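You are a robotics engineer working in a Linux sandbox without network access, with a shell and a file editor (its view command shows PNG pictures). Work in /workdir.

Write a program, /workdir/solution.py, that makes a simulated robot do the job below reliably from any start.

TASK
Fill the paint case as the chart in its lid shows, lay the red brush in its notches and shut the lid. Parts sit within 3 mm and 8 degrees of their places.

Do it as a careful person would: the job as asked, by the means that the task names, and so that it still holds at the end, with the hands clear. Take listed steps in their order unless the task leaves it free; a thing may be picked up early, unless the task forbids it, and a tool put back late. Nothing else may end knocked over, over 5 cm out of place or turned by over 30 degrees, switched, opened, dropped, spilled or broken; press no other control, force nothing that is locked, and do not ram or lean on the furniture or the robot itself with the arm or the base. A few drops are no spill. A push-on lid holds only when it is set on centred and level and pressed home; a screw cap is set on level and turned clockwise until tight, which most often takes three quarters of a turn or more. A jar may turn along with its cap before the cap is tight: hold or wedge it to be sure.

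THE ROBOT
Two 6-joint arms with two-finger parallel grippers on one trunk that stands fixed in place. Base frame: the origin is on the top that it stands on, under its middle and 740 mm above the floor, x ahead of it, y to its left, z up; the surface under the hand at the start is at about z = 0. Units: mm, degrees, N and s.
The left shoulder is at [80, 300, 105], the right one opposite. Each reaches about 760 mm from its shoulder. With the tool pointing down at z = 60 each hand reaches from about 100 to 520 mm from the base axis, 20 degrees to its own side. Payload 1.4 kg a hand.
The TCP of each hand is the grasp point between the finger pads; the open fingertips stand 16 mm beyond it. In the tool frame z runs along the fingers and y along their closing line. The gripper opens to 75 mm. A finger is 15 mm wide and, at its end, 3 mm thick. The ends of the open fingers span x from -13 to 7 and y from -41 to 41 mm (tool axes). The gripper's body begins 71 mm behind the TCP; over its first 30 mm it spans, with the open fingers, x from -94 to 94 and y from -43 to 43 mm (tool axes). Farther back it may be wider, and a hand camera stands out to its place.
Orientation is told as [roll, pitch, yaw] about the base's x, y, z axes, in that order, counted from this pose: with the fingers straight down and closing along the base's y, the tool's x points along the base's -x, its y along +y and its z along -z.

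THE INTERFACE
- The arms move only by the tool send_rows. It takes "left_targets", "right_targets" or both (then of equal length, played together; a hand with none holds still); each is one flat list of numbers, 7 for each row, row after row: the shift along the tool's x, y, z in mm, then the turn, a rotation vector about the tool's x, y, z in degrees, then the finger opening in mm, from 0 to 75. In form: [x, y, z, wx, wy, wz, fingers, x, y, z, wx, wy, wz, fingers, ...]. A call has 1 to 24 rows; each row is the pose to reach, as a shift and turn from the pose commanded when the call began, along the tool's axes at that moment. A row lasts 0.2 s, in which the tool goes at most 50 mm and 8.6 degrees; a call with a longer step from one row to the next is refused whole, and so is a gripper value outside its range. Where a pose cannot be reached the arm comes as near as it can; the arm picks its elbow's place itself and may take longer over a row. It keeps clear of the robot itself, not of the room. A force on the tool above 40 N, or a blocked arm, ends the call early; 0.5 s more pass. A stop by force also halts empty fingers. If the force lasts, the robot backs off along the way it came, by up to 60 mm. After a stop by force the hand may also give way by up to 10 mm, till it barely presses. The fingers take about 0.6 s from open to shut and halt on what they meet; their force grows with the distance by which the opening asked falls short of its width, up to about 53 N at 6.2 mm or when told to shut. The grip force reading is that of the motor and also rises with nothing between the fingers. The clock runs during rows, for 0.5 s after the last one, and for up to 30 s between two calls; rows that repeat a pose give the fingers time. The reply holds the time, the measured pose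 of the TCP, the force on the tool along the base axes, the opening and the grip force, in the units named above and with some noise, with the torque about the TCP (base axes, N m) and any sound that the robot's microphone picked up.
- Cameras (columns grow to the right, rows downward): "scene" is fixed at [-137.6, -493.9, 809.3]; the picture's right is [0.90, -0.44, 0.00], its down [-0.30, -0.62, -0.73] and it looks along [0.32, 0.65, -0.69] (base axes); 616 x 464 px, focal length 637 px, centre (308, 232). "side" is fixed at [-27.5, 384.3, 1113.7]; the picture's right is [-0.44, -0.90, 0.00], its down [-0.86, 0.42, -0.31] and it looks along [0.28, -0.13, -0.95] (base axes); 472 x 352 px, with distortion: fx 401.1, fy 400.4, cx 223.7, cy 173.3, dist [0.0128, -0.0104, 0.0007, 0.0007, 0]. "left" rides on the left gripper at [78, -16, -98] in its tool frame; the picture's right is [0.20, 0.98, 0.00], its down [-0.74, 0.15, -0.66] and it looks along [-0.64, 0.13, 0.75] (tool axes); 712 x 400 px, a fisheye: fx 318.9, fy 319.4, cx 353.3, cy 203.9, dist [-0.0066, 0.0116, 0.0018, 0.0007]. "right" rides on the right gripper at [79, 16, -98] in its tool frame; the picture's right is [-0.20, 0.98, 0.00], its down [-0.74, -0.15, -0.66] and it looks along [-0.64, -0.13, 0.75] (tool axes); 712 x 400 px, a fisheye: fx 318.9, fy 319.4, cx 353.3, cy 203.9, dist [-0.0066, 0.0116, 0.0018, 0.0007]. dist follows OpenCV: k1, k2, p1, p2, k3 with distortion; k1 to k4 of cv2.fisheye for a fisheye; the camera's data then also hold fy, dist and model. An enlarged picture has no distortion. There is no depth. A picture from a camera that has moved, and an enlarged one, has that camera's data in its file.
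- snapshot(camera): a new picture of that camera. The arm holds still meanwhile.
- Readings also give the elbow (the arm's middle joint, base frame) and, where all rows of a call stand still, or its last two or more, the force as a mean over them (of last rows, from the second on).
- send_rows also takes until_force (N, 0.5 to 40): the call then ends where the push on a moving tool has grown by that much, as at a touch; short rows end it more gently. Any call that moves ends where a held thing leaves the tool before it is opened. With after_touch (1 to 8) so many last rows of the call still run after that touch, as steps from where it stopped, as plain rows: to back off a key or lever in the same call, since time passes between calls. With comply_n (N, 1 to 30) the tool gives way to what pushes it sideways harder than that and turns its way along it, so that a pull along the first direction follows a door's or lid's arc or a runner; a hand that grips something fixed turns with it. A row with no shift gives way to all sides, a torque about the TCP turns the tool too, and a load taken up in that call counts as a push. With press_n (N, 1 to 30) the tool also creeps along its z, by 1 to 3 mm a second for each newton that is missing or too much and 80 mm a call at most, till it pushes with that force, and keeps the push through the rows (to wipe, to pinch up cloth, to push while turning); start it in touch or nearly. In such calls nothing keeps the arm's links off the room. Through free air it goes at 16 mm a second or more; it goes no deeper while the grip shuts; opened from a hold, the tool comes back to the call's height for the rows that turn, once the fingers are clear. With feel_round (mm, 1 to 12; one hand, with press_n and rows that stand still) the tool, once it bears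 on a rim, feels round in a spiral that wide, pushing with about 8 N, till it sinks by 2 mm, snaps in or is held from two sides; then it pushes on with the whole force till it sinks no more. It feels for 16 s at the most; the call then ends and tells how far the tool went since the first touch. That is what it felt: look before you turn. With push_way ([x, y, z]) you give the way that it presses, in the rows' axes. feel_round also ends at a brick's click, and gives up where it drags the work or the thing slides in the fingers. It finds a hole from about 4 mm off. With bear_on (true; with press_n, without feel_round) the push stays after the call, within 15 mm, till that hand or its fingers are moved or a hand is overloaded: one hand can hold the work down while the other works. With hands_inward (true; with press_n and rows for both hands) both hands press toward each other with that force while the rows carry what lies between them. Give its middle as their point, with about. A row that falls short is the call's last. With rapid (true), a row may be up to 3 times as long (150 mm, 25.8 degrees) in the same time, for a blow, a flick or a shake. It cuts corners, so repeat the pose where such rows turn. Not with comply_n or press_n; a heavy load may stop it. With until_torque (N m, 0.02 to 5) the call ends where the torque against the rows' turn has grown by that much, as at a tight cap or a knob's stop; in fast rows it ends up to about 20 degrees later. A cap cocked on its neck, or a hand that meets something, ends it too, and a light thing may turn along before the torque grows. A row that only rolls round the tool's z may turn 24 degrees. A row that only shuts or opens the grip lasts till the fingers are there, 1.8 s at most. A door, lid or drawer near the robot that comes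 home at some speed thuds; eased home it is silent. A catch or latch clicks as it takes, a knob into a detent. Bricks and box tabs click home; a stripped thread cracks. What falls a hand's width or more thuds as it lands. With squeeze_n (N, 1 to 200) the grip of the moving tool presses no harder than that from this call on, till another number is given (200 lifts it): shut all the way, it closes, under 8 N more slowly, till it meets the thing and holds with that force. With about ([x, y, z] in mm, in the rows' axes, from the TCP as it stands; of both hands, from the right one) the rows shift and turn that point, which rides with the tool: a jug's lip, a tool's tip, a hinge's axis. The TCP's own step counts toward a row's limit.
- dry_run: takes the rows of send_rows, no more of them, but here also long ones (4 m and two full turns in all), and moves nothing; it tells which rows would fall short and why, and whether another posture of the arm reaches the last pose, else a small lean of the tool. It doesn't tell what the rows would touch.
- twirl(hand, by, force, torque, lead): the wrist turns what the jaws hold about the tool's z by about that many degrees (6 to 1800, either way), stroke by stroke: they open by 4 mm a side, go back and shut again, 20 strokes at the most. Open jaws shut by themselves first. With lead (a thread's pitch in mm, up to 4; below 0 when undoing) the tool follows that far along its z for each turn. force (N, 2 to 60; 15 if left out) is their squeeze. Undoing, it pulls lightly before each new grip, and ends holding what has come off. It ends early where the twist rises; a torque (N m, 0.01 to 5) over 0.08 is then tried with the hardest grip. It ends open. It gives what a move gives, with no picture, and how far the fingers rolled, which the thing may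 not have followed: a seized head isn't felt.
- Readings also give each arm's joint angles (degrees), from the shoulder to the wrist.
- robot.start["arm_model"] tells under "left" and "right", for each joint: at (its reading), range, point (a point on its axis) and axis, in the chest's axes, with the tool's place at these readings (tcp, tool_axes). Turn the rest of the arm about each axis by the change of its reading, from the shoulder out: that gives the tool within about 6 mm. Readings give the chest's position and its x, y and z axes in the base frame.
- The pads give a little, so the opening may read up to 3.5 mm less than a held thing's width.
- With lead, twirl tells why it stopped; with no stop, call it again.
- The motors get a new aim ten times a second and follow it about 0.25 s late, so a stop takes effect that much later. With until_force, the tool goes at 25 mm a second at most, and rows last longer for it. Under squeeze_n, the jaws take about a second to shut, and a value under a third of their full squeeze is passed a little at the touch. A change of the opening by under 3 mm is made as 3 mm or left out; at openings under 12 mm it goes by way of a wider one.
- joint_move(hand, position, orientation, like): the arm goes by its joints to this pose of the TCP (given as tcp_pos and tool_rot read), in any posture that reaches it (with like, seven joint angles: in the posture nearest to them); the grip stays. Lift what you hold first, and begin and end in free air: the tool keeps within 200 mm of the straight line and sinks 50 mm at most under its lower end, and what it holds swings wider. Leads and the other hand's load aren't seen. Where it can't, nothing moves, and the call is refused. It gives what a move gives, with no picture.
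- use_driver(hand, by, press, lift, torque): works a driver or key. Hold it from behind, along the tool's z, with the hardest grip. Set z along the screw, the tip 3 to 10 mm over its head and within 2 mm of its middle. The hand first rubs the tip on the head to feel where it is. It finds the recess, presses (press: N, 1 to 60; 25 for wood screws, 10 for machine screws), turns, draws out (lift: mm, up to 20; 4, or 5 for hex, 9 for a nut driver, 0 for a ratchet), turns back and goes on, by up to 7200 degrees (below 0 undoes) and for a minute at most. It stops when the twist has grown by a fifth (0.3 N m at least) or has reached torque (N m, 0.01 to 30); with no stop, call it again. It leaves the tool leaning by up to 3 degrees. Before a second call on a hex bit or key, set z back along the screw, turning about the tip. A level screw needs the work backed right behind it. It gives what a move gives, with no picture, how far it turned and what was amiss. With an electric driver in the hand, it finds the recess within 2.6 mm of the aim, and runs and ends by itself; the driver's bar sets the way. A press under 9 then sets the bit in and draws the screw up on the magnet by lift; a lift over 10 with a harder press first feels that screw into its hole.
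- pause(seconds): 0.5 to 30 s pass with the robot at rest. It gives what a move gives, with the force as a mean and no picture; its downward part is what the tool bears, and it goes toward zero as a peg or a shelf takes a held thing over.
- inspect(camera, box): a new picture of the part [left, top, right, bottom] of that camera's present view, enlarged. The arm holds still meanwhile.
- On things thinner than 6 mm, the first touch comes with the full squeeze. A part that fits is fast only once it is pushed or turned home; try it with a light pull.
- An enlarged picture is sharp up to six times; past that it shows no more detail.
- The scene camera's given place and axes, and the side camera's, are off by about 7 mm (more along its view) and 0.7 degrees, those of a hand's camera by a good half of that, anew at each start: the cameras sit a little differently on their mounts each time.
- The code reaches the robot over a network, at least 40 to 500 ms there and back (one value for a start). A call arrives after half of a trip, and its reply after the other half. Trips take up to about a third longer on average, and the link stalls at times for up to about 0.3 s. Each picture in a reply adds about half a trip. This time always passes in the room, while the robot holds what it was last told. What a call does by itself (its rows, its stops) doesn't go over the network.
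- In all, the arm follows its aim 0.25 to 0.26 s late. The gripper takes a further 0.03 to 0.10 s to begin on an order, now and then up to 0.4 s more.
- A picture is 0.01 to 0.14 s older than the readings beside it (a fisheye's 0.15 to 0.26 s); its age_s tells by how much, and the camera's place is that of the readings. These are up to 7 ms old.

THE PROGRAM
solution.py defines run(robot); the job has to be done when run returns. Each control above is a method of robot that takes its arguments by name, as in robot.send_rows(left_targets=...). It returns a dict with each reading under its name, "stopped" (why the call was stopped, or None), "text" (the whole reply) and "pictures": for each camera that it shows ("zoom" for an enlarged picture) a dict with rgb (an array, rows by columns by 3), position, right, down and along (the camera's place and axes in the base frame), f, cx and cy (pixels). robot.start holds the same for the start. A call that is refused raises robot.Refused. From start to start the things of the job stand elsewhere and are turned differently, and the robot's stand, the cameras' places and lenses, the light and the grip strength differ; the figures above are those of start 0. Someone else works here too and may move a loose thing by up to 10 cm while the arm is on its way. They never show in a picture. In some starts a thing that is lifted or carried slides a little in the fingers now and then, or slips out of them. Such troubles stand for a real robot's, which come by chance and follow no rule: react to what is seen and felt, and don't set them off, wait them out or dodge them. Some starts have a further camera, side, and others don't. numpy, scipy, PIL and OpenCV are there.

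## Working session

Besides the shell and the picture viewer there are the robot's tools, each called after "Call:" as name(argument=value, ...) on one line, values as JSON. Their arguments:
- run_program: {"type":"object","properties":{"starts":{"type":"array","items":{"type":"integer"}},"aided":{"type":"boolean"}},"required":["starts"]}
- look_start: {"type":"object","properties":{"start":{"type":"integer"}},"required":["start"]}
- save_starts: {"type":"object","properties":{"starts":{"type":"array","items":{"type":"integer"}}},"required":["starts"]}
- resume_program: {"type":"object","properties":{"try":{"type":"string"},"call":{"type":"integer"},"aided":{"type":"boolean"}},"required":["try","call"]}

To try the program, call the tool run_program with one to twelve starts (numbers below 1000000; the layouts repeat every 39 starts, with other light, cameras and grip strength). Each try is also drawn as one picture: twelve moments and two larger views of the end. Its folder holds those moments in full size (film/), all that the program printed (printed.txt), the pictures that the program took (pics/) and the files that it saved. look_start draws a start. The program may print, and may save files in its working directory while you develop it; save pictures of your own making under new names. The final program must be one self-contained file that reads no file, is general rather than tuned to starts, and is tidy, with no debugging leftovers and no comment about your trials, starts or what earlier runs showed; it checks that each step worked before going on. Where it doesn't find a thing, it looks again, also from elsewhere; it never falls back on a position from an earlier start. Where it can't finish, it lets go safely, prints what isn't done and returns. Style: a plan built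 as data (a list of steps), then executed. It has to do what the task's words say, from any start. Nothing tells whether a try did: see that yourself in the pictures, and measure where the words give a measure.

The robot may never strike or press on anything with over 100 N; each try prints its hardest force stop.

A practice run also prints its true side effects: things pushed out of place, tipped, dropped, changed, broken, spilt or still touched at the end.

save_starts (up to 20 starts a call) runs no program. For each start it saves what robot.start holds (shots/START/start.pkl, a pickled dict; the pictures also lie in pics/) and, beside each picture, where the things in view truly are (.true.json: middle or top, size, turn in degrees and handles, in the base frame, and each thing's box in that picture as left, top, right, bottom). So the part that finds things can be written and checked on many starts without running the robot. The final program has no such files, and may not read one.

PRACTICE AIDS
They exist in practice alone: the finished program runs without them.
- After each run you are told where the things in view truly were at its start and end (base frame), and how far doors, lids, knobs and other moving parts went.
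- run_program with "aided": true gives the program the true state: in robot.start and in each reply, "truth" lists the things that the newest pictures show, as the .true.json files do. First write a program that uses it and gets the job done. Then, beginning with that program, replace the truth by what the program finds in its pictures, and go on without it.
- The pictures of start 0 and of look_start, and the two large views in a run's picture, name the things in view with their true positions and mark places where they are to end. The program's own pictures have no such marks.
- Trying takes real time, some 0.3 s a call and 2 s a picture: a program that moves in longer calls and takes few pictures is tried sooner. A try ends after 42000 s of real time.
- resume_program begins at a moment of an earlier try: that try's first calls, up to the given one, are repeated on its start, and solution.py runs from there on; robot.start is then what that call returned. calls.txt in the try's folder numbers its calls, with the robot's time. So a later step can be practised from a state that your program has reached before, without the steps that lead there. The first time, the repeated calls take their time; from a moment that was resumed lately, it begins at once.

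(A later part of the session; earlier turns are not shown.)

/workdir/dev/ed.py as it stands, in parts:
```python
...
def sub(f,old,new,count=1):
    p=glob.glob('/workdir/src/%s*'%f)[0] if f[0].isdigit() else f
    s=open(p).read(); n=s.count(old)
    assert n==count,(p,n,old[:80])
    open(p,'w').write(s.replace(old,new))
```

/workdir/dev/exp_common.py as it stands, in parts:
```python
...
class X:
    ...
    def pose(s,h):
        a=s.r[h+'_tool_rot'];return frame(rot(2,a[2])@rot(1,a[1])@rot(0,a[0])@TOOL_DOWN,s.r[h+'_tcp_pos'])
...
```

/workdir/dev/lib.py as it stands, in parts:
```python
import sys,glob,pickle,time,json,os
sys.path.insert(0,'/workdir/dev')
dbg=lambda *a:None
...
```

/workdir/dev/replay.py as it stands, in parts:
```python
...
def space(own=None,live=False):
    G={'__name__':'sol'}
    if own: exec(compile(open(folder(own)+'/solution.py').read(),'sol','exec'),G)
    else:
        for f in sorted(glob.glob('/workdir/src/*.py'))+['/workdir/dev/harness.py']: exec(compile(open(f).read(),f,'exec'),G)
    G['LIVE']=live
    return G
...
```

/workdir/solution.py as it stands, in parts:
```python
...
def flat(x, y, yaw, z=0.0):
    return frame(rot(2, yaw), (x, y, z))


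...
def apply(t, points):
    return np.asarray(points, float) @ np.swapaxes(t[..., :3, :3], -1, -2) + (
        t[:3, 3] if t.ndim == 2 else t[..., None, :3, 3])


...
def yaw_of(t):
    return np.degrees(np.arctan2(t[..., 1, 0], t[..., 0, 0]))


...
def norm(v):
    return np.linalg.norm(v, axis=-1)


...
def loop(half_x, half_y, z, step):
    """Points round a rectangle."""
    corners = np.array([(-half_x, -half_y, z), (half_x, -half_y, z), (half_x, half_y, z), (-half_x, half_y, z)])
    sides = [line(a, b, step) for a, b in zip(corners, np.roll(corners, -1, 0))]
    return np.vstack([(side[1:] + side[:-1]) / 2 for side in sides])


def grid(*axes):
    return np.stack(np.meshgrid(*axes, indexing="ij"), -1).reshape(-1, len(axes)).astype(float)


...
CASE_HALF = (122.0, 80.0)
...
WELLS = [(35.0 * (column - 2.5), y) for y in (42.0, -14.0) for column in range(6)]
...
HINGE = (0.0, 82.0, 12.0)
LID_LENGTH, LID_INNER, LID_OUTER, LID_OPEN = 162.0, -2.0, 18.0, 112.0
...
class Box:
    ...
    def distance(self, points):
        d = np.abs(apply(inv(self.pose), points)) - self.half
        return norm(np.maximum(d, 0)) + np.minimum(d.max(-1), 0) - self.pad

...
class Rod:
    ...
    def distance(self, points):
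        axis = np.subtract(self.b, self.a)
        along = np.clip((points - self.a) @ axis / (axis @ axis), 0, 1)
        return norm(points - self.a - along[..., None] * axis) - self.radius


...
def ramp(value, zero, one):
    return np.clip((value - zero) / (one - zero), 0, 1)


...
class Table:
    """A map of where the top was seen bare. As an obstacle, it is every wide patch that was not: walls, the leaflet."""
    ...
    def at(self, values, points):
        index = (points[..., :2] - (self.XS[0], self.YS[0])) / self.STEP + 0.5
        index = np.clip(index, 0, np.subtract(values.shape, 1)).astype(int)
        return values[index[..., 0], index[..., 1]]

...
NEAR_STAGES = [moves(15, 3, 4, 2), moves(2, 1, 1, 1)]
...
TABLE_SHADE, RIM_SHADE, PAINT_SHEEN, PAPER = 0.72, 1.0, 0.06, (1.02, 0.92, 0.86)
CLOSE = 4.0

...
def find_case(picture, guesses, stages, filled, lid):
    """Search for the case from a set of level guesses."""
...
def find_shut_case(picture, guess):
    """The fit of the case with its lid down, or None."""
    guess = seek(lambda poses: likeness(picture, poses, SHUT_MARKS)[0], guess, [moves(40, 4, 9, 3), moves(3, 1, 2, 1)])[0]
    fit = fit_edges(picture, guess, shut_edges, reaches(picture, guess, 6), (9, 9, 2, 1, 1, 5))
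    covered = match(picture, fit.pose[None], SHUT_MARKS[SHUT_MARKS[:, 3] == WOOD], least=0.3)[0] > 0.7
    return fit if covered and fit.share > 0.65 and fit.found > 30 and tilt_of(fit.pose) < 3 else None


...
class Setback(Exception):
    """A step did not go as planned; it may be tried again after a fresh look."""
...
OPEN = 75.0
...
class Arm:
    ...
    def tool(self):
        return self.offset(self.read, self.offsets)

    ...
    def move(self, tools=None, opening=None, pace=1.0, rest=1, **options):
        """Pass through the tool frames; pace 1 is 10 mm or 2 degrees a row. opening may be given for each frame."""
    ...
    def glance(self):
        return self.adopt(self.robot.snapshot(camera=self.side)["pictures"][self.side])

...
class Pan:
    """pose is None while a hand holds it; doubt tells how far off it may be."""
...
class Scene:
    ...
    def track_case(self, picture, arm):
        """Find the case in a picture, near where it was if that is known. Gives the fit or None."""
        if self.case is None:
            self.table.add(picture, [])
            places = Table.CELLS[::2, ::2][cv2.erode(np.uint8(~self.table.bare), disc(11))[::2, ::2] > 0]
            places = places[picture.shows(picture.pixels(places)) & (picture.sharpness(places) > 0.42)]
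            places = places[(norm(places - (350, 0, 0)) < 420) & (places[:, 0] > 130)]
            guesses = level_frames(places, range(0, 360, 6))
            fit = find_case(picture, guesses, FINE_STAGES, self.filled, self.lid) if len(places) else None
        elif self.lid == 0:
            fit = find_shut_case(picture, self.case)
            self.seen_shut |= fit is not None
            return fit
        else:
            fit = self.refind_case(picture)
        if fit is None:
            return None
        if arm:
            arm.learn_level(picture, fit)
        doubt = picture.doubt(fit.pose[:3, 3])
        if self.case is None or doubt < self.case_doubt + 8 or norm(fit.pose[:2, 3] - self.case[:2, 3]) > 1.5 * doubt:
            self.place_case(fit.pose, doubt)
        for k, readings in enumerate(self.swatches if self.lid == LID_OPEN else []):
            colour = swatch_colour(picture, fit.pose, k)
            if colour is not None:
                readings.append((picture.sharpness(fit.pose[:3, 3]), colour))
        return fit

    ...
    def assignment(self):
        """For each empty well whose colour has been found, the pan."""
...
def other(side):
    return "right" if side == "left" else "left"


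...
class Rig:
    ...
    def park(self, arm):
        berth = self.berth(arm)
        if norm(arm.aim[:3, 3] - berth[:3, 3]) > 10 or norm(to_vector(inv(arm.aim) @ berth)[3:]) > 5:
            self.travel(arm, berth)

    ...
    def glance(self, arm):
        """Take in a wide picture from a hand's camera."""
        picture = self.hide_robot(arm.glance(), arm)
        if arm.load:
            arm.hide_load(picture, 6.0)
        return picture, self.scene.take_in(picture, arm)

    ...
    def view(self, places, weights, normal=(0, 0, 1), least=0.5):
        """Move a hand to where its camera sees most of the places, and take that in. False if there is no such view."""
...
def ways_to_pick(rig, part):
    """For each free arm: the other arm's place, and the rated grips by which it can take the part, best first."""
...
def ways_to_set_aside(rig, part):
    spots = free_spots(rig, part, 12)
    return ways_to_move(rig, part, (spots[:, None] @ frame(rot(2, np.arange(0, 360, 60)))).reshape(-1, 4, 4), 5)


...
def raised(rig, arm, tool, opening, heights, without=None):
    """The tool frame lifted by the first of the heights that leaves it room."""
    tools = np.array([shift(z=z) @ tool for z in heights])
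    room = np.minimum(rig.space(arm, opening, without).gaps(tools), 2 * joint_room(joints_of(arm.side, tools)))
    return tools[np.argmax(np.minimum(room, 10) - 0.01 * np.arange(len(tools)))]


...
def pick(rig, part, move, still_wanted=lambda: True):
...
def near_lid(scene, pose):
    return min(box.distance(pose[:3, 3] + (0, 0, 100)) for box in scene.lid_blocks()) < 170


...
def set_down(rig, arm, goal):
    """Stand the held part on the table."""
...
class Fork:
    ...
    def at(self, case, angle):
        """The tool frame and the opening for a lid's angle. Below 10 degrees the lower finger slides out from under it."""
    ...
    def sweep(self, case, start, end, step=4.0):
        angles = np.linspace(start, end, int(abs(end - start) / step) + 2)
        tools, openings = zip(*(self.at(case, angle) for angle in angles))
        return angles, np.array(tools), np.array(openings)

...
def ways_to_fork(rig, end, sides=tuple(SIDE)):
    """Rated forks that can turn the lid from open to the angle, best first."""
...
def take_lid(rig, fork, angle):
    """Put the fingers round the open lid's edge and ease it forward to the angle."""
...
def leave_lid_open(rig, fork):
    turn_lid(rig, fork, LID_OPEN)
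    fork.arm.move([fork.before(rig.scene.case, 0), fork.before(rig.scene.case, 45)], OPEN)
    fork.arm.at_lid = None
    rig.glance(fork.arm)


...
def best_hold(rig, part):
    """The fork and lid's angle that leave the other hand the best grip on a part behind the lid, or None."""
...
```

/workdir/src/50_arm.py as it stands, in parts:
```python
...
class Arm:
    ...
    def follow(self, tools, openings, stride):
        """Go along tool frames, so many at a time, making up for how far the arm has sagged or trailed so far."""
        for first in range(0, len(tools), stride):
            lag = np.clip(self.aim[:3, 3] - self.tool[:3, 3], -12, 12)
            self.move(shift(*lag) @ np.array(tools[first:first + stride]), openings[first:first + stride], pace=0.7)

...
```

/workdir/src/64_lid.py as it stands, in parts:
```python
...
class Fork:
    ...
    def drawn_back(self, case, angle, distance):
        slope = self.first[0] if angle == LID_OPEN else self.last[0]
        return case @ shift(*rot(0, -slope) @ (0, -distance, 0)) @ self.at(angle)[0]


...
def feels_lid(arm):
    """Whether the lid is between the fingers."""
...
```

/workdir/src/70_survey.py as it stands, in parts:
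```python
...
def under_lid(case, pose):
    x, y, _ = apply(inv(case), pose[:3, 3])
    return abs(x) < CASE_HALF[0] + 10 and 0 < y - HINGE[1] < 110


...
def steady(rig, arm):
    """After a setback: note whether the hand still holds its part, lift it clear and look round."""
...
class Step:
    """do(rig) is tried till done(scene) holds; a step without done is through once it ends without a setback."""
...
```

```bash
cd /workdir; cat src/64_lid.py src/70_survey.py; cat dev/harness.py dev/build.sh dev/ed.py
```

```text
# ---------------------------------------------------------------------------
# Turning the lid
# ---------------------------------------------------------------------------

OVERLAP, PLAY, LET_DOWN = 17.0, 9.0, -4.0


def fork_frame(x, flip, slope, slant, angle):
    """The tool frame, in the case's, and the opening that put the lid's edge between the fingers.

    The fingers point along a lid of the angle slope, turned sideways by slant. Over the last degrees the
    lower one stays above the case's rim and slides out from under the lid; angles below 0 draw it on.
    """
    edge = apply(lid_frame(HERE, max(angle, 0)), (x, -LID_LENGTH, LID_INNER))
    axes = frame(rot(0, -slope), edge)
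    skew, thick = np.radians(slope - max(angle, 0)), LID_OUTER - LID_INNER
    depth = OVERLAP + thick * max(0.0, -np.sin(skew))
    outer = PLAY + max(thick * np.cos(skew), thick / np.cos(skew) + depth * np.tan(skew))
    inner = max(min(0.0, depth * np.tan(skew)) - PLAY * ramp(angle, 80, LID_OPEN), outer - 3 - OPEN)
    opening, tip = min(OPEN, outer - inner), apply(axes, (0, depth, inner))
    if tip[2] < TRAY_Z + 4:
        tip[1:] = edge[1] + (edge[2] - TRAY_Z - 4) / np.tan(np.radians(slope)) + 3 * min(angle, 0), TRAY_Z + 4
    r = axes[:3, :3] @ rot(2, slant) @ rot(0, -90) @ rot(2, 90 + 90 * flip)
    return frame(r, tip + axes[:3, 2] * opening / 2) @ shift(z=-TIP_Z), opening


@dataclass
class Fork:
    """A way to turn the lid with its edge loosely between the open fingers, so that it can neither fall nor slam.

    first and last are the fingers' slope and slant with the lid open and at the angle end.
    """
    arm: Arm
    x: float
    flip: int
    first: np.ndarray
    last: np.ndarray
    end: float

    def at(self, angle):
        slope, slant = self.last + (self.first - self.last) * ramp(angle, max(self.end, 0), LID_OPEN)
        return fork_frame(self.x, self.flip, slope, slant, angle)

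    def sweep(self, case, start, end, step):
        angles = np.linspace(start, end, int(abs(end - start) / step) + 2)
        tools, openings = zip(*map(self.at, angles))
        return angles, case @ np.array(tools), np.array(openings)

    def drawn_back(self, case, angle, distance):
        slope = self.first[0] if angle == LID_OPEN else self.last[0]
        return case @ shift(*rot(0, -slope) @ (0, -distance, 0)) @ self.at(angle)[0]


def lid_shell(case, angle):
    """The lid as a hollow tray with its tab."""
    lid, (x, y) = lid_frame(case, max(angle, 0)), (CASE_HALF[0], -LID_LENGTH)
    return [block(lid, low, high) for low, high in (
        ((-x, y, 13), (x, 0, LID_OUTER)), ((-x, y, LID_INNER), (x, y + 7, LID_OUTER)),
        ((-x, y, LID_INNER), (7 - x, 0, LID_OUTER)), ((x - 7, y, LID_INNER), (x, 0, LID_OUTER)),
        ((-19, y - 13, 8), (19, y, LID_OUTER + 1)))]


def rate_fork_frames(rig, space, angle, tools, openings):
    """How well a hand can stand at these frames with the lid at the angle; -inf if not at all."""
    room = joint_room(joints_of(space.side, tools))
    gaps = np.full(len(tools), -99.0)
    gaps[room > 4] = space.gaps(shift(z=8 * (angle < 20)) @ tools[room > 4])
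    for k in np.flatnonzero(gaps > 2):
        gaps[k] = min(gaps[k], 8 + Space(space.side, lid_shell(rig.scene.case, angle), openings[k]).gaps(tools[k])[0])
    return np.where(gaps > 2, np.minimum(gaps, 12) + 0.4 * np.minimum(room, 14), -np.inf)


def ways_to_fork(rig, end, sides=tuple(SIDE)):
    """Forks that can turn the lid from open to the angle, best first."""
    scene, found = rig.scene, []
    slants = np.arange(-60, 61, 15)
    starts = grid((47, 55, 65, 75, 88, 100, 112), slants)
    ends = grid([slope for slope in (30, 37, 45, 55, 65, 75) if abs(slope - max(end, 0)) <= 55], slants)
    for side in sides:
        arm, mate = rig.arms[side], rig.arms[other(side)]
        space = Space(side, scene.low_blocks() + [scene.table], OPEN, None, mate.balls(rig.berth(mate)))

        def best(x, flip, options, angle):
            tools, openings = zip(*(fork_frame(x, flip, *option, angle) for option in options))
            ratings = rate_fork_frames(rig, space, angle, scene.case @ np.array(tools), openings)
            ratings -= 0.06 * np.abs(options[:, 1]) + 0.002 * np.maximum(np.abs(options[:, 0] - angle) - 15, 0) ** 2
            return [(ratings[k], options[k]) for k in np.argsort(-ratings)[:2] if ratings[k] > -np.inf]

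        for x, flip in itertools.product((-104, -90, 90, 104) + (-50, 50) * (end > 20), (-1, 1)):
            firsts = best(x, flip, starts, LID_OPEN)
            for (a, first), (b, last) in itertools.product(firsts, best(x, flip, ends, end) if firsts else []):
                fork = Fork(arm, x, flip, first, last, end)
                stops = [(LID_OPEN, fork.drawn_back(scene.case, LID_OPEN, 40), OPEN),
                         *list(zip(*fork.sweep(scene.case, LID_OPEN, end, 14)))[1:-1]]
                worst = min(rate_fork_frames(rig, space, angle, tool[None], [opening])[0] for angle, tool, opening in stops)
                if worst > -np.inf:
                    found.append((a + b + worst, fork))
                    break
    return [fork for _, fork in sorted(found, key=lambda pair: -pair[0])]


def take_lid(rig, fork):
    """Put the fingers round the open lid's edge and ease it forward."""
    arm, scene, case = fork.arm, rig.scene, rig.scene.case
    rig.park(rig.arms[other(arm.side)])
    rig.travel(arm, fork.drawn_back(case, LID_OPEN, 40), OPEN, wary=True)
    rig.glance(arm)
    if shifted(case, scene.case):
        raise Moved("the case")
    arm.follow([fork.drawn_back(scene.case, LID_OPEN, distance) for distance in (33, 16, 0)], [OPEN] * 3, 1)
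    turn_lid(rig, fork, fork.end)


def turn_lid(rig, fork, angle):
    arm, scene = fork.arm, rig.scene
    _, tools, openings = fork.sweep(scene.case, scene.lid, angle, 2.0)
    arm.at_lid, scene.lid = tools[-1], max(angle, 0)
    arm.follow(tools, openings, 10)


def feels_lid(arm):
    """Whether the lid is between the fingers."""
    opening = arm.opening
    arm.move(opening=0, squeeze_n=4)
    width = arm.width
    arm.move(opening=opening)
    dbg('lid width', width)  #D
    return width > 8


def leave_lid_open(rig, fork):
    turn_lid(rig, fork, LID_OPEN)
    fork.arm.move([fork.drawn_back(rig.scene.case, LID_OPEN, distance) for distance in (0, 40)], OPEN)
    fork.arm.at_lid = None
    rig.glance(fork.arm)


def imagine_held_lid(rig, fork, question):
    """The answer to a question about the scene, if the lid were held by this fork."""
    fork.arm.at_lid, rig.scene.lid = rig.scene.case @ fork.at(fork.end)[0], fork.end
    try:
        return question()
    finally:
        fork.arm.at_lid, rig.scene.lid = None, LID_OPEN


def best_hold(rig, parts):
    """The fork that leaves the other hand the best grips on parts behind the lid, or None."""
    def best_grips():
        return sum(max([20 + rated[0][0] for _, _, rated in ways_to_pick(rig, part) if rated] + [0]) for part in parts)

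    holds = []
    for side, angle in itertools.product(SIDE, (55.0, 30.0)):
        for rank, fork in enumerate(ways_to_fork(rig, angle, [side])):
            rating = imagine_held_lid(rig, fork, best_grips)
            holds += [(rating + 0.03 * angle - 0.4 * rank, fork)] if rating > 0 else []
    return max(holds, key=lambda hold: hold[0])[1] if holds else None


# ---------------------------------------------------------------------------
# The steps of the job
# ---------------------------------------------------------------------------

def raise_hands(rig):
    """Note what the first pictures show, and lift both hands above the height of any open lid."""
    for picture in rig.fixed.values():
        rig.scene.take_in(rig.hide_robot(picture))
    for arm in rig.arms.values():
        rig.scene.take_in(rig.hide_robot(arm.adopt(rig.robot.start["pictures"][arm.side]), arm), arm)
    for arm in rig.arms.values():
        space = Space(arm.side, [], OPEN)
        bearing, radius, _, heading = space.coordinates(arm.aim)[:4]
        arm.move(space.tools([(bearing, radius, 205, heading, -20, 0), (bearing, 220, 205, 0, -25, 0)]), OPEN, pace=3)
    rig.scan_fixed()


def find_the_case(rig):
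    for _ in range(5):
        if rig.scene.case is None:
            rig.view(*rig.scene.hiding_places())


def read_the_chart(rig):
    scene = rig.scene
    for _ in range(4):
        unread = [k for k, readings in enumerate(scene.swatches) if not readings]
        if unread:
            lid = lid_frame(scene.case, LID_OPEN)
            tray = apply(scene.case, grid(np.linspace(-100, 100, 4), (-40, 40), (TRAY_Z + 1,)))
            places = np.vstack([apply(lid, SWATCHES[unread] * (1, 1, 0) + (0, 0, LID_INNER - 1)), tray])
            normals = np.vstack([np.tile(-lid[:3, 2], (len(unread), 1)), np.tile((0, 0, 1), (len(tray), 1))])
            rig.view(places, np.r_[np.full(len(unread), 8 / len(unread)), np.ones(len(tray))], normals)


def search(rig, found, views=10):
    for _ in range(views):
        if found() or not rig.view(*rig.scene.hiding_places()):
            break


def find_the_parts(rig):
    search(rig, rig.scene.complete)


def trapped_pans(rig):
    """The pans near the lid that no hand can get at."""
    return [pan for pan in rig.scene.assignment().values() if pan.pose is not None and near_lid(rig.scene, pan.pose)
            and not any(rated and rated[0][0] > 0 for _, _, rated in ways_to_pick(rig, pan))]


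def clear_behind_lid(rig):
    """One hand holds the lid forward while the other looks behind it and fetches out what lies there."""
    scene = rig.scene
    behind = apply(scene.case, grid(np.linspace(-110, 110, 8), (112, 135, 160), (8,)))
    trapped = trapped_pans(rig)
    if not trapped and len(scene.assignment()) + len(scene.filled) == len(WELLS):
        return
    spot = behind[np.argmax(scene.table.at(scene.table.unseen, behind) - 0.002 * norm(behind - behind.mean(0)))]
    hold = best_hold(rig, trapped[0] if trapped else Pan(flat(*spot[:2], yaw_of(scene.case)), 0.0))
    if hold is None:
        raise Setback("the lid cannot be held aside")
    fork, angle = hold
    take_lid(rig, fork, angle)
    try:
        rig.glance(fork.arm)
        if not trapped:
            rig.view(behind, np.ones(len(behind)))
        for pan in [pan for pan in scene.pans if pan in trapped or under_lid(scene.case, pan.pose)]:
            moves_aside = ways_to_set_aside(rig, pan) if pan in scene.pans else []
            if moves_aside:
                pick(rig, pan, moves_aside[0])
                set_down(rig, moves_aside[0].arm, moves_aside[0].goal)
    finally:
        helper = rig.arms[other(fork.arm.side)]
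        steady(rig, helper)
        rig.park(helper)
        leave_lid_open(rig, fork)


def under_lid(case, pose):
    x, y, _ = apply(inv(case), pose[:3, 3])
    return abs(x) < CASE_HALF[0] + 10 and 0 < y - HINGE[1] < 110


def fetch(rig, wanted, goals):
    """Get the part that wanted() names into a hand that can bring it to a goal (in the case's frame)."""
    scene = rig.scene
    for arm in rig.arms.values():
        if arm.load and arm.load.part is wanted():
            return arm
        if arm.load:
            put_aside(rig, arm)
    if wanted() is None:
        rig.look_again(lambda: wanted() is not None)
    for _ in range(3):
        part = wanted()
        if part is None:
            clear_behind_lid(rig)
            continue
        direct = ways_to_move(rig, part, scene.case @ goals)
        if direct and direct[0].rating > 0:
            pick(rig, part, direct[0], lambda: wanted() is part)
            return direct[0].arm
        move = way_by_table(rig, part, scene.case @ goals)
        if move:
            pick(rig, part, move)
            set_down(rig, move.arm, move.goal)
        elif direct:
            pick(rig, part, direct[0], lambda: wanted() is part)
            return direct[0].arm
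        elif part in trapped_pans(rig):
            clear_behind_lid(rig)
        else:
            round_it = part.pose[:3, 3] + grid(np.linspace(-120, 120, 7), np.linspace(-120, 120, 7), (0,))
            rig.view(round_it, 0.1 + scene.table.at(scene.table.unseen, round_it))
    raise Setback("it is not found, or no hand can take it")


def put_aside(rig, arm):
    """Stand what a hand holds on a free spot."""
    load = arm.load
    load.part.pose = arm.tool @ load.held
    spots = free_spots(rig, load.part, 25)
    load.part.pose = None
    goals = (spots[:, None] @ frame(rot(2, np.arange(0, 360, 45)))).reshape(-1, 4, 4)
    ratings = rate_stops(rig.space(arm, arm.width + GAPE, loaded=False), shift(z=1) @ goals @ inv(load.held))
    if not len(goals) or ratings.max() == -np.inf:
        raise Setback(f"there is no free spot for the {load.part.NAME}")
    set_down(rig, arm, goals[ratings.argmax()])


def fill_well(rig, well):
    arm = fetch(rig, lambda: rig.scene.assignment().get(well), well_goals(well))
    try:
        seat_pan(rig, arm, well)
    except Awkward:
        put_aside(rig, arm)
        raise


def lay_the_brush(rig):
    arm = fetch(rig, lambda: rig.scene.brush, BRUSH_GOALS)
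    try:
        lay_in_notches(rig, arm)
    except Awkward:
        put_aside(rig, arm)
        raise


def shut_the_lid(rig):
    scene = rig.scene
    if scene.lid == LID_OPEN:
        forks = ways_to_fork(rig, -4.0)
        if not forks:
            raise Setback("no hand can turn the lid")
        arm = forks[0].arm
        take_lid(rig, forks[0], -4.0)
        arm.at_lid = None
        arm.move(raised(rig, arm, arm.aim, OPEN, (50.0, 30.0)), pace=1.5)
    top = apply(scene.case, loop(*CASE_HALF, HINGE[2] + LID_OUTER + 1, 30))
    rig.view(top, np.ones(len(top)))


def withdraw(rig):
    for arm in rig.arms.values():
        if arm.load:
            put_aside(rig, arm)
        rig.park(arm)


def steady(rig, arm):
    """After a setback: note whether the hand still holds its part, lift it clear and look round."""
    if arm.load and arm.width < arm.load.width - 4:
        rig.scene.lose(arm.load.part, arm.tool @ arm.load.held)
        arm.load = None
    if arm.tool[2, 3] < 60:
        arm.move(raised(rig, arm, arm.tool, arm.width, (70 - arm.tool[2, 3], 25.0, 12.0)),
                 None if arm.load else max(arm.opening, arm.width + 4))
        rig.glance(arm)


# ---------------------------------------------------------------------------
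# The plan
# ---------------------------------------------------------------------------

@dataclass
class Step:
    """do(rig) is tried till done(scene) holds; a step without done is through once it ends without a setback."""
    name: str
    do: object
    done: object = None
    tries: int = 3
    vital: bool = False


PLAN = [
    Step("raise the hands", raise_hands, vital=True),
    Step("find the case", find_the_case, lambda scene: scene.case is not None, vital=True),
    Step("read the chart", read_the_chart, lambda scene: all(scene.swatches), vital=True),
    Step("find the pans and the brush", find_the_parts),
    Step("fetch out pans from behind the lid", clear_behind_lid),
    *(Step(f"fill well {k % 6 + 1} of the {('back', 'front')[k // 6]} row", partial(fill_well, well=k),
           lambda scene, k=k: k in scene.filled, tries=7, vital=True) for k in range(len(WELLS))),
    Step("lay the brush in its notches", lay_the_brush, lambda scene: scene.brush_laid, tries=7, vital=True),
    Step("shut the lid", shut_the_lid, lambda scene: scene.seen_shut, tries=5, vital=True),
]


def attempt(rig, step):
    """Whether the step got done."""
    for _ in range(step.tries):
        if step.done and step.done(rig.scene):
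            return True
        try:
            step.do(rig)
            if not step.done:
                return True
        except (Setback, rig.robot.Refused) as setback:
            print(f"{step.name}: {setback}")
            for arm in rig.arms.values():
                with suppress(Setback, rig.robot.Refused):
                    steady(rig, arm)
    return bool(step.done and step.done(rig.scene))


def run(robot):
    rig = Rig(robot)
    for k, step in enumerate(PLAN):
        if not attempt(rig, step) and step.vital:
            print("Not done: " + "; ".join(later.name for later in PLAN[k:] if later.vital))
            break
    else:
        print("The case is filled, the brush laid in and the lid shut.")
    attempt(rig, Step("draw the hands back", withdraw))


# ---- development harness (not part of the solution) ----
import pickle, time, traceback, sys
np.set_printoptions(precision=1, suppress=True, linewidth=200)
class Proxy:
    def __init__(s, robot):
        s._r = robot; s.Refused = robot.Refused; s.log = []; s.npic = 0; s.t0 = time.time(); s.clock = 0; s.inside = 0
        s.start = robot.start; s._note('start', {}, robot.start)
    def _note(s, name, kw, r):
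        s.log.append((name, kw, {k: ({c: {a: b for a, b in p.items() if a != 'rgb'} for c, p in v.items()} if k == 'pictures' else v) for k, v in r.items() if k != 'text' or r.get('stopped')}))
        s.npic += bool(r.get('pictures')); s.clock = r.get('clock', s.clock)
        if r.get('truth') and r.get('pictures'): s.now = r['truth']
        if r.get('stopped'): dbg('STOP', name, r['stopped'][:200])
        for l in r.get('text', '').split('\n'):
            if 'sound' in l or 'heard' in l: dbg('SOUND', l[:150])
    def __getattr__(s, name):
        def call(**kw):
            t = time.time(); r = getattr(s._r, name)(**kw); s.inside += time.time() - t; s._note(name, kw, r); return r
        return call
PX = None; DBG = []; DEPTH = [0]
def dbg(*a):
    DBG.append('[%d p%d t%d] ' % ((len(PX.log) - 1, PX.npic - 1, PX.clock) if PX else (0, 0, 0)) + ' ' * DEPTH[0] + ' '.join(str(x) for x in a))
    if globals().get('LIVE'): print(DBG[-1])
def wrapm(cls, name, after):
    f = getattr(cls, name) if not isinstance(cls, dict) else cls[name]
    def g(*a, **k):
        r = f(*a, **k); after(r, *a, **k); return r
    if isinstance(cls, dict): cls[name] = g
    else: setattr(cls, name, g)
def short(x):
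    if isinstance(x, np.ndarray) and x.shape == (4, 4): return '(%.0f %.0f %.0f y%.0f t%.0f)' % (*x[:3, 3], yaw_of(x), min(tilt_of(x), 180 - tilt_of(x)))
    if isinstance(x, Arm): return x.side
    if isinstance(x, (Pan, Brush)): return x.NAME + short(x.pose)
    if isinstance(x, Move): return 'Move(%.1f %s w%.0f %s ->%s)' % (x.rating, x.arm.side, x.grip.width, short(x.grip.tool), short(x.goal))
    if isinstance(x, Fork): return 'Fork(%s)' % ' '.join(short(v) for v in vars(x).values())
    if isinstance(x, Step): return x.name
    if isinstance(x, (int, str, bool)) or x is None: return str(x)
    if isinstance(x, float): return '%.1f' % x
    if isinstance(x, (list, tuple)): return '[%s%s]' % (' '.join(short(v) for v in x[:2]), ' +%d' % (len(x) - 2) if len(x) > 2 else '')
    return ''
def trace(cls, name):
    if name not in (cls if isinstance(cls, dict) else vars(cls)): return
    f = getattr(cls, name) if not isinstance(cls, dict) else cls[name]
    def g(*a, **k):
        dbg(name, *filter(None, [short(v) for v in (*a, *k.values())])); DEPTH[0] += 1; t = time.process_time(); n = len(DBG)
        try:
            r = f(*a, **k)
            note = ('= ' + short(r) if r is not None else '') + (' (%.0fs cpu)' % (time.process_time() - t) if time.process_time() - t > 3 and len(DBG) == n else '')
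            if len(DBG) == n: DBG[-1] += ' ' + note
            elif r is not None and short(r): dbg(note)
            return r
        except Exception as e:
            if not getattr(e, 'told', 0): dbg('!!', type(e).__name__, e); e.told = 1
            raise
        finally: DEPTH[0] -= 1
    if isinstance(cls, dict): cls[name] = g
    else: setattr(cls, name, g)
def terr(pose, name):
    T = [t for t in getattr(PX, 'now', []) if t['name'] == name]
    if pose is None or not T: return None
    t = min(T, key=lambda t: norm(pose[:2, 3] - t['centre'][:2]))
    return int(norm(pose[:2, 3] - t['centre'][:2])), int(round(wrap(yaw_of(pose) - t['yaw'], 180 if name == 'paint pan' else 360)))
def _took(r, sc, picture, arm=None):
    dbg('pic', arm.side if arm else 'fixed', 'case', None if r is None else ('%.2f' % r.share, terr(r.pose, 'paint case')), 'pans', len(sc.pans), 'as', len(sc.assignment()), 'chart', sum(map(bool, sc.swatches)), 'brush', terr(sc.brush.pose, 'watercolour brush') if sc.brush is not None else '-', arm.offsets if arm else '')
wrapm(Scene, 'take_in', _took)
for _n in ('attempt pick set_down put_aside seat_pan confirm_seat lay_in_notches way_by_table clear_behind_lid best_hold take_lid turn_lid leave_lid_open steady let_go ' + globals().get('MORE', '')).split(): trace(globals(), _n)
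for _n in 'view look_again scan_fixed travel'.split(): trace(Rig, _n)
wrapm(Rig, '__init__', lambda r, rig, robot: globals().__setitem__('RIG', rig))
_run = run
def run(robot):
    global PX
    PX = Proxy(robot)
    try: _run(PX)
    except Exception: traceback.print_exc(file=sys.stdout); dbg(traceback.format_exc())
    finally:
        print('calls', len(PX.log), 'pics', PX.npic, 'clock', PX.clock, 'real %.0f' % (time.time() - PX.t0), 'robot %.0f' % PX.inside)
        if not globals().get('LIVE'):
            pickle.dump(PX.log, open('log.pkl', 'wb')); open('dbg.txt', 'w').write('\n'.join(DBG) + '\n')
#!/bin/bash
# build.sh            -> final solution (lines ending in #D are dropped) ; build.sh dev [extra files] -> with harness
cd /workdir
if [ "$1" = dev ]; then shift; cat src/*.py "$@" dev/harness.py > solution.py; else cat src/*.py | grep -v '#D$' > solution.py; fi
python -c "import ast;ast.parse(open('/workdir/solution.py').read())"
"""from ed import sub; sub('62', old, new)"""
import glob
def sub(f,old,new,count=1):
    p=glob.glob('/workdir/src/%s*'%f)[0] if f[0].isdigit() else f
    s=open(p).read(); n=s.count(old)
    assert n==count,(p,n,old[:80])
    open(p,'w').write(s.replace(old,new))
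```

```bash
cd /workdir; cat > /tmp/e1.py <<'EOF'
import sys; sys.path.insert(0,'/workdir/dev')
from ed import sub
sub('47','CLOSE = 4.0','CLOSE = 3.2')
sub('64','''    arm.follow([fork.drawn_back(scene.case, LID_OPEN, distance) for distance in (33, 16, 0)], [OPEN] * 3, 1)
    turn_lid(rig, fork, fork.end)


def turn_lid(rig, fork, angle):
    arm, scene = fork.arm, rig.scene
    _, tools, openings = fork.sweep(scene.case, scene.lid, angle, 2.0)
    arm.at_lid, scene.lid = tools[-1], max(angle, 0)
    arm.follow(tools, openings, 10)
''','''    arm.follow([fork.drawn_back(scene.case, LID_OPEN, distance) for distance in (33, 16, 0)], [OPEN] * 3, 1)
    turn_lid(rig, fork, 95.0)
    if not feels_lid(arm):
        raise Setback("the lid is not between the fingers")
    turn_lid(rig, fork, fork.end)


def turn_lid(rig, fork, angle):
    arm, scene = fork.arm, rig.scene
    angles, tools, openings = fork.sweep(scene.case, scene.lid, angle, 2.0)
    reached = -1
    try:
        arm.follow(tools, openings, 10)
    except Setback:
        reached = np.argmin(norm(tools[:, :3, 3] - arm.tool[:3, 3]))
        raise
    finally:
        arm.at_lid, scene.lid = tools[reached], max(angles[reached], 0)
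''')
sub('64','''def leave_lid_open(rig, fork):
    turn_lid(rig, fork, LID_OPEN)
    fork.arm.move([fork.drawn_back(rig.scene.case, LID_OPEN, distance) for distance in (0, 40)], OPEN)
    fork.arm.at_lid = None
    rig.glance(fork.arm)
''','''def leave_lid_open(rig, fork):
    arm, scene = fork.arm, rig.scene
    if arm.at_lid is not None:
        try:
            turn_lid(rig, fork, LID_OPEN)
        finally:
            arm.at_lid, scene.lid = None, LID_OPEN
        arm.move([fork.drawn_back(scene.case, LID_OPEN, distance) for distance in (0, 40)], OPEN)
        rig.glance(arm)
''')
s=open('/workdir/src/70_survey.py').read()
a=s.index('def trapped_pans'); b=s.index('def under_lid')
s=s[:a]+'''def look_round(rig, centres, views):
    """Look at what counts as an obstacle near these places only because it has not been seen."""
    table, places = rig.scene.table, Table.CELLS[::4, ::4]
    nearness = ramp(norm(places[:, :, None] - np.array(centres) * (1, 1, 0)).min(-1), 300, 120)
    for _ in range(views):
        weights = nearness * (table.distance(places) < 0) * ramp(table.unseen[::4, ::4], 0.2, 0.8)
        if weights.sum() < 10 or not rig.view(places[weights > 0], weights[weights > 0], least=8):
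            break


def round_the_lid(scene):
    return list(apply(scene.case, grid((-120, 0, 120), (-60, 150), (0,))))


def find_the_room(rig):
    parts = [part for part in rig.scene.pans + [rig.scene.brush] if part and part.pose is not None]
    look_round(rig, round_the_lid(rig.scene) + [part.pose[:3, 3] for part in parts], 5)


def trapped_pans(rig):
    """The pans near the lid that no hand can get at."""
    return [pan for pan in rig.scene.assignment().values() if pan.pose is not None and near_lid(rig.scene, pan.pose)
            and not any(rated and rated[0][0] > 0 for _, _, rated in ways_to_pick(rig, pan))]


def clear_behind_lid(rig):
    """One hand holds the lid forward while the other looks behind it and fetches out what lies there."""
    scene = rig.scene
    behind = apply(scene.case, grid(np.linspace(-110, 110, 8), (112, 135, 160), (8,)))
    trapped, all_found = trapped_pans(rig), len(scene.assignment()) + len(scene.filled) == len(WELLS)
    if all_found and not trapped:
        return
    spot = behind[np.argmax(scene.table.at(scene.table.unseen, behind) - 0.002 * norm(behind - behind.mean(0)))]
    fork = best_hold(rig, trapped or [Pan(flat(*spot[:2], yaw_of(scene.case)), 0.0)])
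    if fork is None:
        look_round(rig, round_the_lid(scene), 3)
        raise Setback("the lid cannot be held aside")
    helper = rig.arms[other(fork.arm.side)]
    try:
        take_lid(rig, fork)
        if not all_found:
            rig.view(behind, np.ones(len(behind)))
        for pan in [pan for pan in scene.pans if pan in trapped or under_lid(scene.case, pan.pose)]:
            moves_aside = ways_to_set_aside(rig, pan) if pan in scene.pans else []
            if moves_aside:
                pick(rig, pan, moves_aside[0])
                set_down(rig, helper, moves_aside[0].goal)
    finally:
        with suppress(Setback):
            steady(rig, helper)
            rig.park(helper)
        leave_lid_open(rig, fork)
    if trapped_pans(rig):
        raise Setback("a pan is still out of reach behind the lid")


'''+s[b:]
a=s.index('def shut_the_lid'); b=s.index('def withdraw')
s=s[:a]+'''def ease_lid_down(rig):
    """Turn the lid as far down as a hand can follow it, and slip the fingers off."""
    scene = rig.scene
    fork = next((fork for end in (LET_DOWN, 15.0, 35.0, 60.0) for fork in ways_to_fork(rig, end)), None)
    if fork is None:
        look_round(rig, round_the_lid(scene), 3)
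        raise Setback("no hand can turn the lid")
    arm = fork.arm
    try:
        take_lid(rig, fork)
    except Setback:
        if scene.lid > 20:
            leave_lid_open(rig, fork)
            raise
    arm.at_lid, scene.lid = None, 0.0
    away = fork.drawn_back(scene.case, fork.end, 30)
    arm.move([away, raised(rig, arm, away, OPEN, (40.0, 20.0, 0.0))], OPEN, pace=0.8)


def shut_the_lid(rig):
    scene = rig.scene
    if scene.lid > 0:
        ease_lid_down(rig)
    top = apply(scene.case, loop(*CASE_HALF, HINGE[2] + LID_OUTER + 1, 30))
    rig.view(top, np.ones(len(top)))


'''+s[b:]
s=s.replace('''    Step("find the pans and the brush", find_the_parts),
''','''    Step("find the pans and the brush", find_the_parts),
    Step("see how much room there is", find_the_room),
''')
open('/workdir/src/70_survey.py','w').write(s)
sub('55','''            fit = find_shut_case(picture, self.case)
            self.seen_shut |= fit is not None
            return fit
''','''            fit = find_shut_case(picture, self.case)
            self.seen_shut |= fit is not None
            if fit is None and find_case(picture, self.case[None], NEAR_STAGES, self.filled, LID_OPEN):
                self.lid = LID_OPEN
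            return fit
''')
sub('/workdir/dev/harness.py',"take_lid turn_lid","look_round ease_lid_down take_lid turn_lid")
EOF
python /tmp/e1.py && dev/build.sh dev && python - <<'EOF'
import runpy
ns=runpy.run_path('/workdir/solution.py'); print('ok')
EOF
```

```text
ok
```

Call:
run_program(starts=[6,9], aided=true)

```text
start 6: the program ran to its end; ended at 145 s after 91 calls; force stops 0; side effects: none; picture: runs/018_start6/film.png
truly, at the start (base frame, mm): paint case middle [340.0, 14.0, 9.0], turned -93.0 degrees; paint pan middle [188.0, -160.0, 8.0], turned 174.0 degrees; paint pan middle [180.0, -280.0, 8.0], turned 32.0 degrees; paint pan middle [316.0, 381.0, 8.0], turned -136.0 degrees; paint pan middle [478.0, -220.0, 8.0], turned -1.0 degrees; paint pan middle [246.0, 270.0, 8.0], turned 34.0 degrees; paint pan middle [164.0, 49.0, 8.0], turned -73.0 degrees; paint pan middle [385.0, 355.0, 8.0], turned 11.0 degrees; paint pan middle [255.0, -441.0, 8.0], turned 90.0 degrees; paint pan middle [480.0, -379.0, 8.0], turned -138.0 degrees; paint pan middle [278.0, -235.0, 8.0], turned 24.0 degrees; paint pan middle [421.0, 206.0, 8.0], turned 77.0 degrees; paint pan middle [303.0, 231.0, 8.0], turned -7.0 degrees; watercolour brush middle [374.0, -275.0, 18.0], turned -125.0 degrees; brush rest middle [374.0, -275.0, 10.0], turned -125.0 degrees; leaflet middle [588.0, 235.0, 133.0], turned -85.0 degrees
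truly, at the end (base frame, mm): paint case middle [340.0, 14.0, 9.0], turned -93.0 degrees; paint pan middle [385.0, 99.0, 14.0], turned -94.0 degrees; paint pan middle [180.0, -280.0, 8.0], turned 32.0 degrees; paint pan middle [316.0, 381.0, 8.0], turned -136.0 degrees; paint pan middle [478.0, -220.0, 8.0], turned -1.0 degrees; paint pan middle [246.0, 270.0, 8.0], turned 34.0 degrees; paint pan middle [164.0, 49.0, 8.0], turned -73.0 degrees; paint pan middle [385.0, 355.0, 8.0], turned 11.0 degrees; paint pan middle [255.0, -441.0, 8.0], turned 90.0 degrees; paint pan middle [480.0, -379.0, 8.0], turned -138.0 degrees; paint pan middle [278.0, -235.0, 8.0], turned 24.0 degrees; paint pan middle [421.0, 206.0, 8.0], turned 77.0 degrees; paint pan middle [303.0, 231.0, 8.0], turned -7.0 degrees; watercolour brush middle [374.0, -275.0, 18.0], turned -125.0 degrees; brush rest middle [374.0, -275.0, 10.0], turned -125.0 degrees; leaflet middle [588.0, 235.0, 133.0], turned -85.0 degrees
truly, parts that move: paint case lid turns from 0 (shut) to 112 (open) degrees: 112 at the start, 112 to 112 on the way, 112 at the end
fill well 2 of the back row: the right arm fell short of its aim
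fill well 2 of the back row: the right arm fell short of its aim
fill well 2 of the back row: the right arm fell short of its aim
fill well 2 of the back row: the fingers did not close on the pan
fill well 2 of the back row: the right arm fell short of its aim
fill well 2 of the back row: the right arm fell short of its aim
fill well 2 of the back row: the right arm fell short of its aim
Not done: fill well 2 of the back row; fill well 3 of the back row; fill well 4 of the back row; fill well 5 of the back row; fill well 6 of the back row; fill well 1 of the front row; fill well 2 of the front row; fill well 3 of the front row; fill well 4 of the front row; fill well 5 of the front row; fill well 6 of the front row; lay the brush in its notches; shut the lid
calls 92 pics 43 clock 144.7 real 184 robot 132

start 9: the program ran to its end; ended at 429 s after 226 calls; force stops 0; side effects: none; picture: runs/018_start9/film.png
truly, at the start (base frame, mm): paint case middle [362.0, -108.0, 9.0], turned -91.0 degrees; paint pan middle [562.0, -318.0, 8.0], turned 177.0 degrees; paint pan middle [340.0, -507.0, 8.0], turned 101.0 degrees; paint pan middle [90.0, 6.0, 8.0], turned 73.0 degrees; paint pan middle [198.0, -285.0, 8.0], turned -55.0 degrees; paint pan middle [188.0, -66.0, 8.0], turned 48.0 degrees; paint pan middle [191.0, 174.0, 8.0], turned -151.0 degrees; paint pan middle [332.0, 240.0, 8.0], turned 48.0 degrees; paint pan middle [192.0, -467.0, 8.0], turned -38.0 degrees; paint pan middle [186.0, -134.0, 8.0], turned 177.0 degrees; paint pan middle [517.0, -125.0, 8.0], turned -26.0 degrees; paint pan middle [270.0, 84.0, 8.0], turned 36.0 degrees; paint pan middle [420.0, 71.0, 8.0], turned -168.0 degrees; watercolour brush middle [389.0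, -341.0, 18.0], turned -83.0 degrees; brush rest middle [389.0, -341.0, 10.0], turned -83.0 degrees; paint case lid middle [485.0, -111.0, 84.0], turned to 112.0 degrees (shut 0.0, open 112.0)
truly, at the end (base frame, mm): paint case middle [362.0, -108.0, 9.0], turned -91.0 degrees; paint pan middle [404.0, -22.0, 14.0], turned -91.0 degrees; paint pan middle [403.0, -57.0, 14.0], turned -91.0 degrees; paint pan middle [242.0, 228.0, 8.0], turned -174.0 degrees; paint pan middle [198.0, -285.0, 8.0], turned -55.0 degrees; paint pan middle [188.0, -66.0, 8.0], turned 48.0 degrees; paint pan middle [191.0, 174.0, 8.0], turned -151.0 degrees; paint pan middle [332.0, 240.0, 8.0], turned 48.0 degrees; paint pan middle [192.0, -467.0, 8.0], turned -38.0 degrees; paint pan middle [186.0, -134.0, 8.0], turned 177.0 degrees; paint pan middle [125.0, -171.0, 8.0], turned 17.0 degrees; paint pan middle [270.0, 84.0, 8.0], turned 36.0 degrees; paint pan middle [420.0, 71.0, 8.0], turned -168.0 degrees; watercolour brush middle [389.0, -341.0, 18.0], turned -83.0 degrees; brush rest middle [389.0, -341.0, 10.0], turned -83.0 degrees; leaflet middle [593.0, 201.0, 133.0], turned -89.0 degrees
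truly, parts that move: paint case lid turns from 0 (shut) to 112 (open) degrees: 112 at the start, 28.7 to 112 on the way, 112 at the end
fill well 3 of the back row: the case was not where it had been
fill well 3 of the back row: the case was not where it had been
fill well 3 of the back row: the case was not where it had been
fill well 3 of the back row: the case was not where it had been
fill well 3 of the back row: the case was not where it had been
fill well 3 of the back row: the case was not where it had been
fill well 3 of the back row: the case was not where it had been
Not done: fill well 3 of the back row; fill well 4 of the back row; fill well 5 of the back row; fill well 6 of the back row; fill well 1 of the front row; fill well 2 of the front row; fill well 3 of the front row; fill well 4 of the front row; fill well 5 of the front row; fill well 6 of the front row; lay the brush in its notches; shut the lid
calls 227 pics 96 clock 429.4 real 583 robot 441
```

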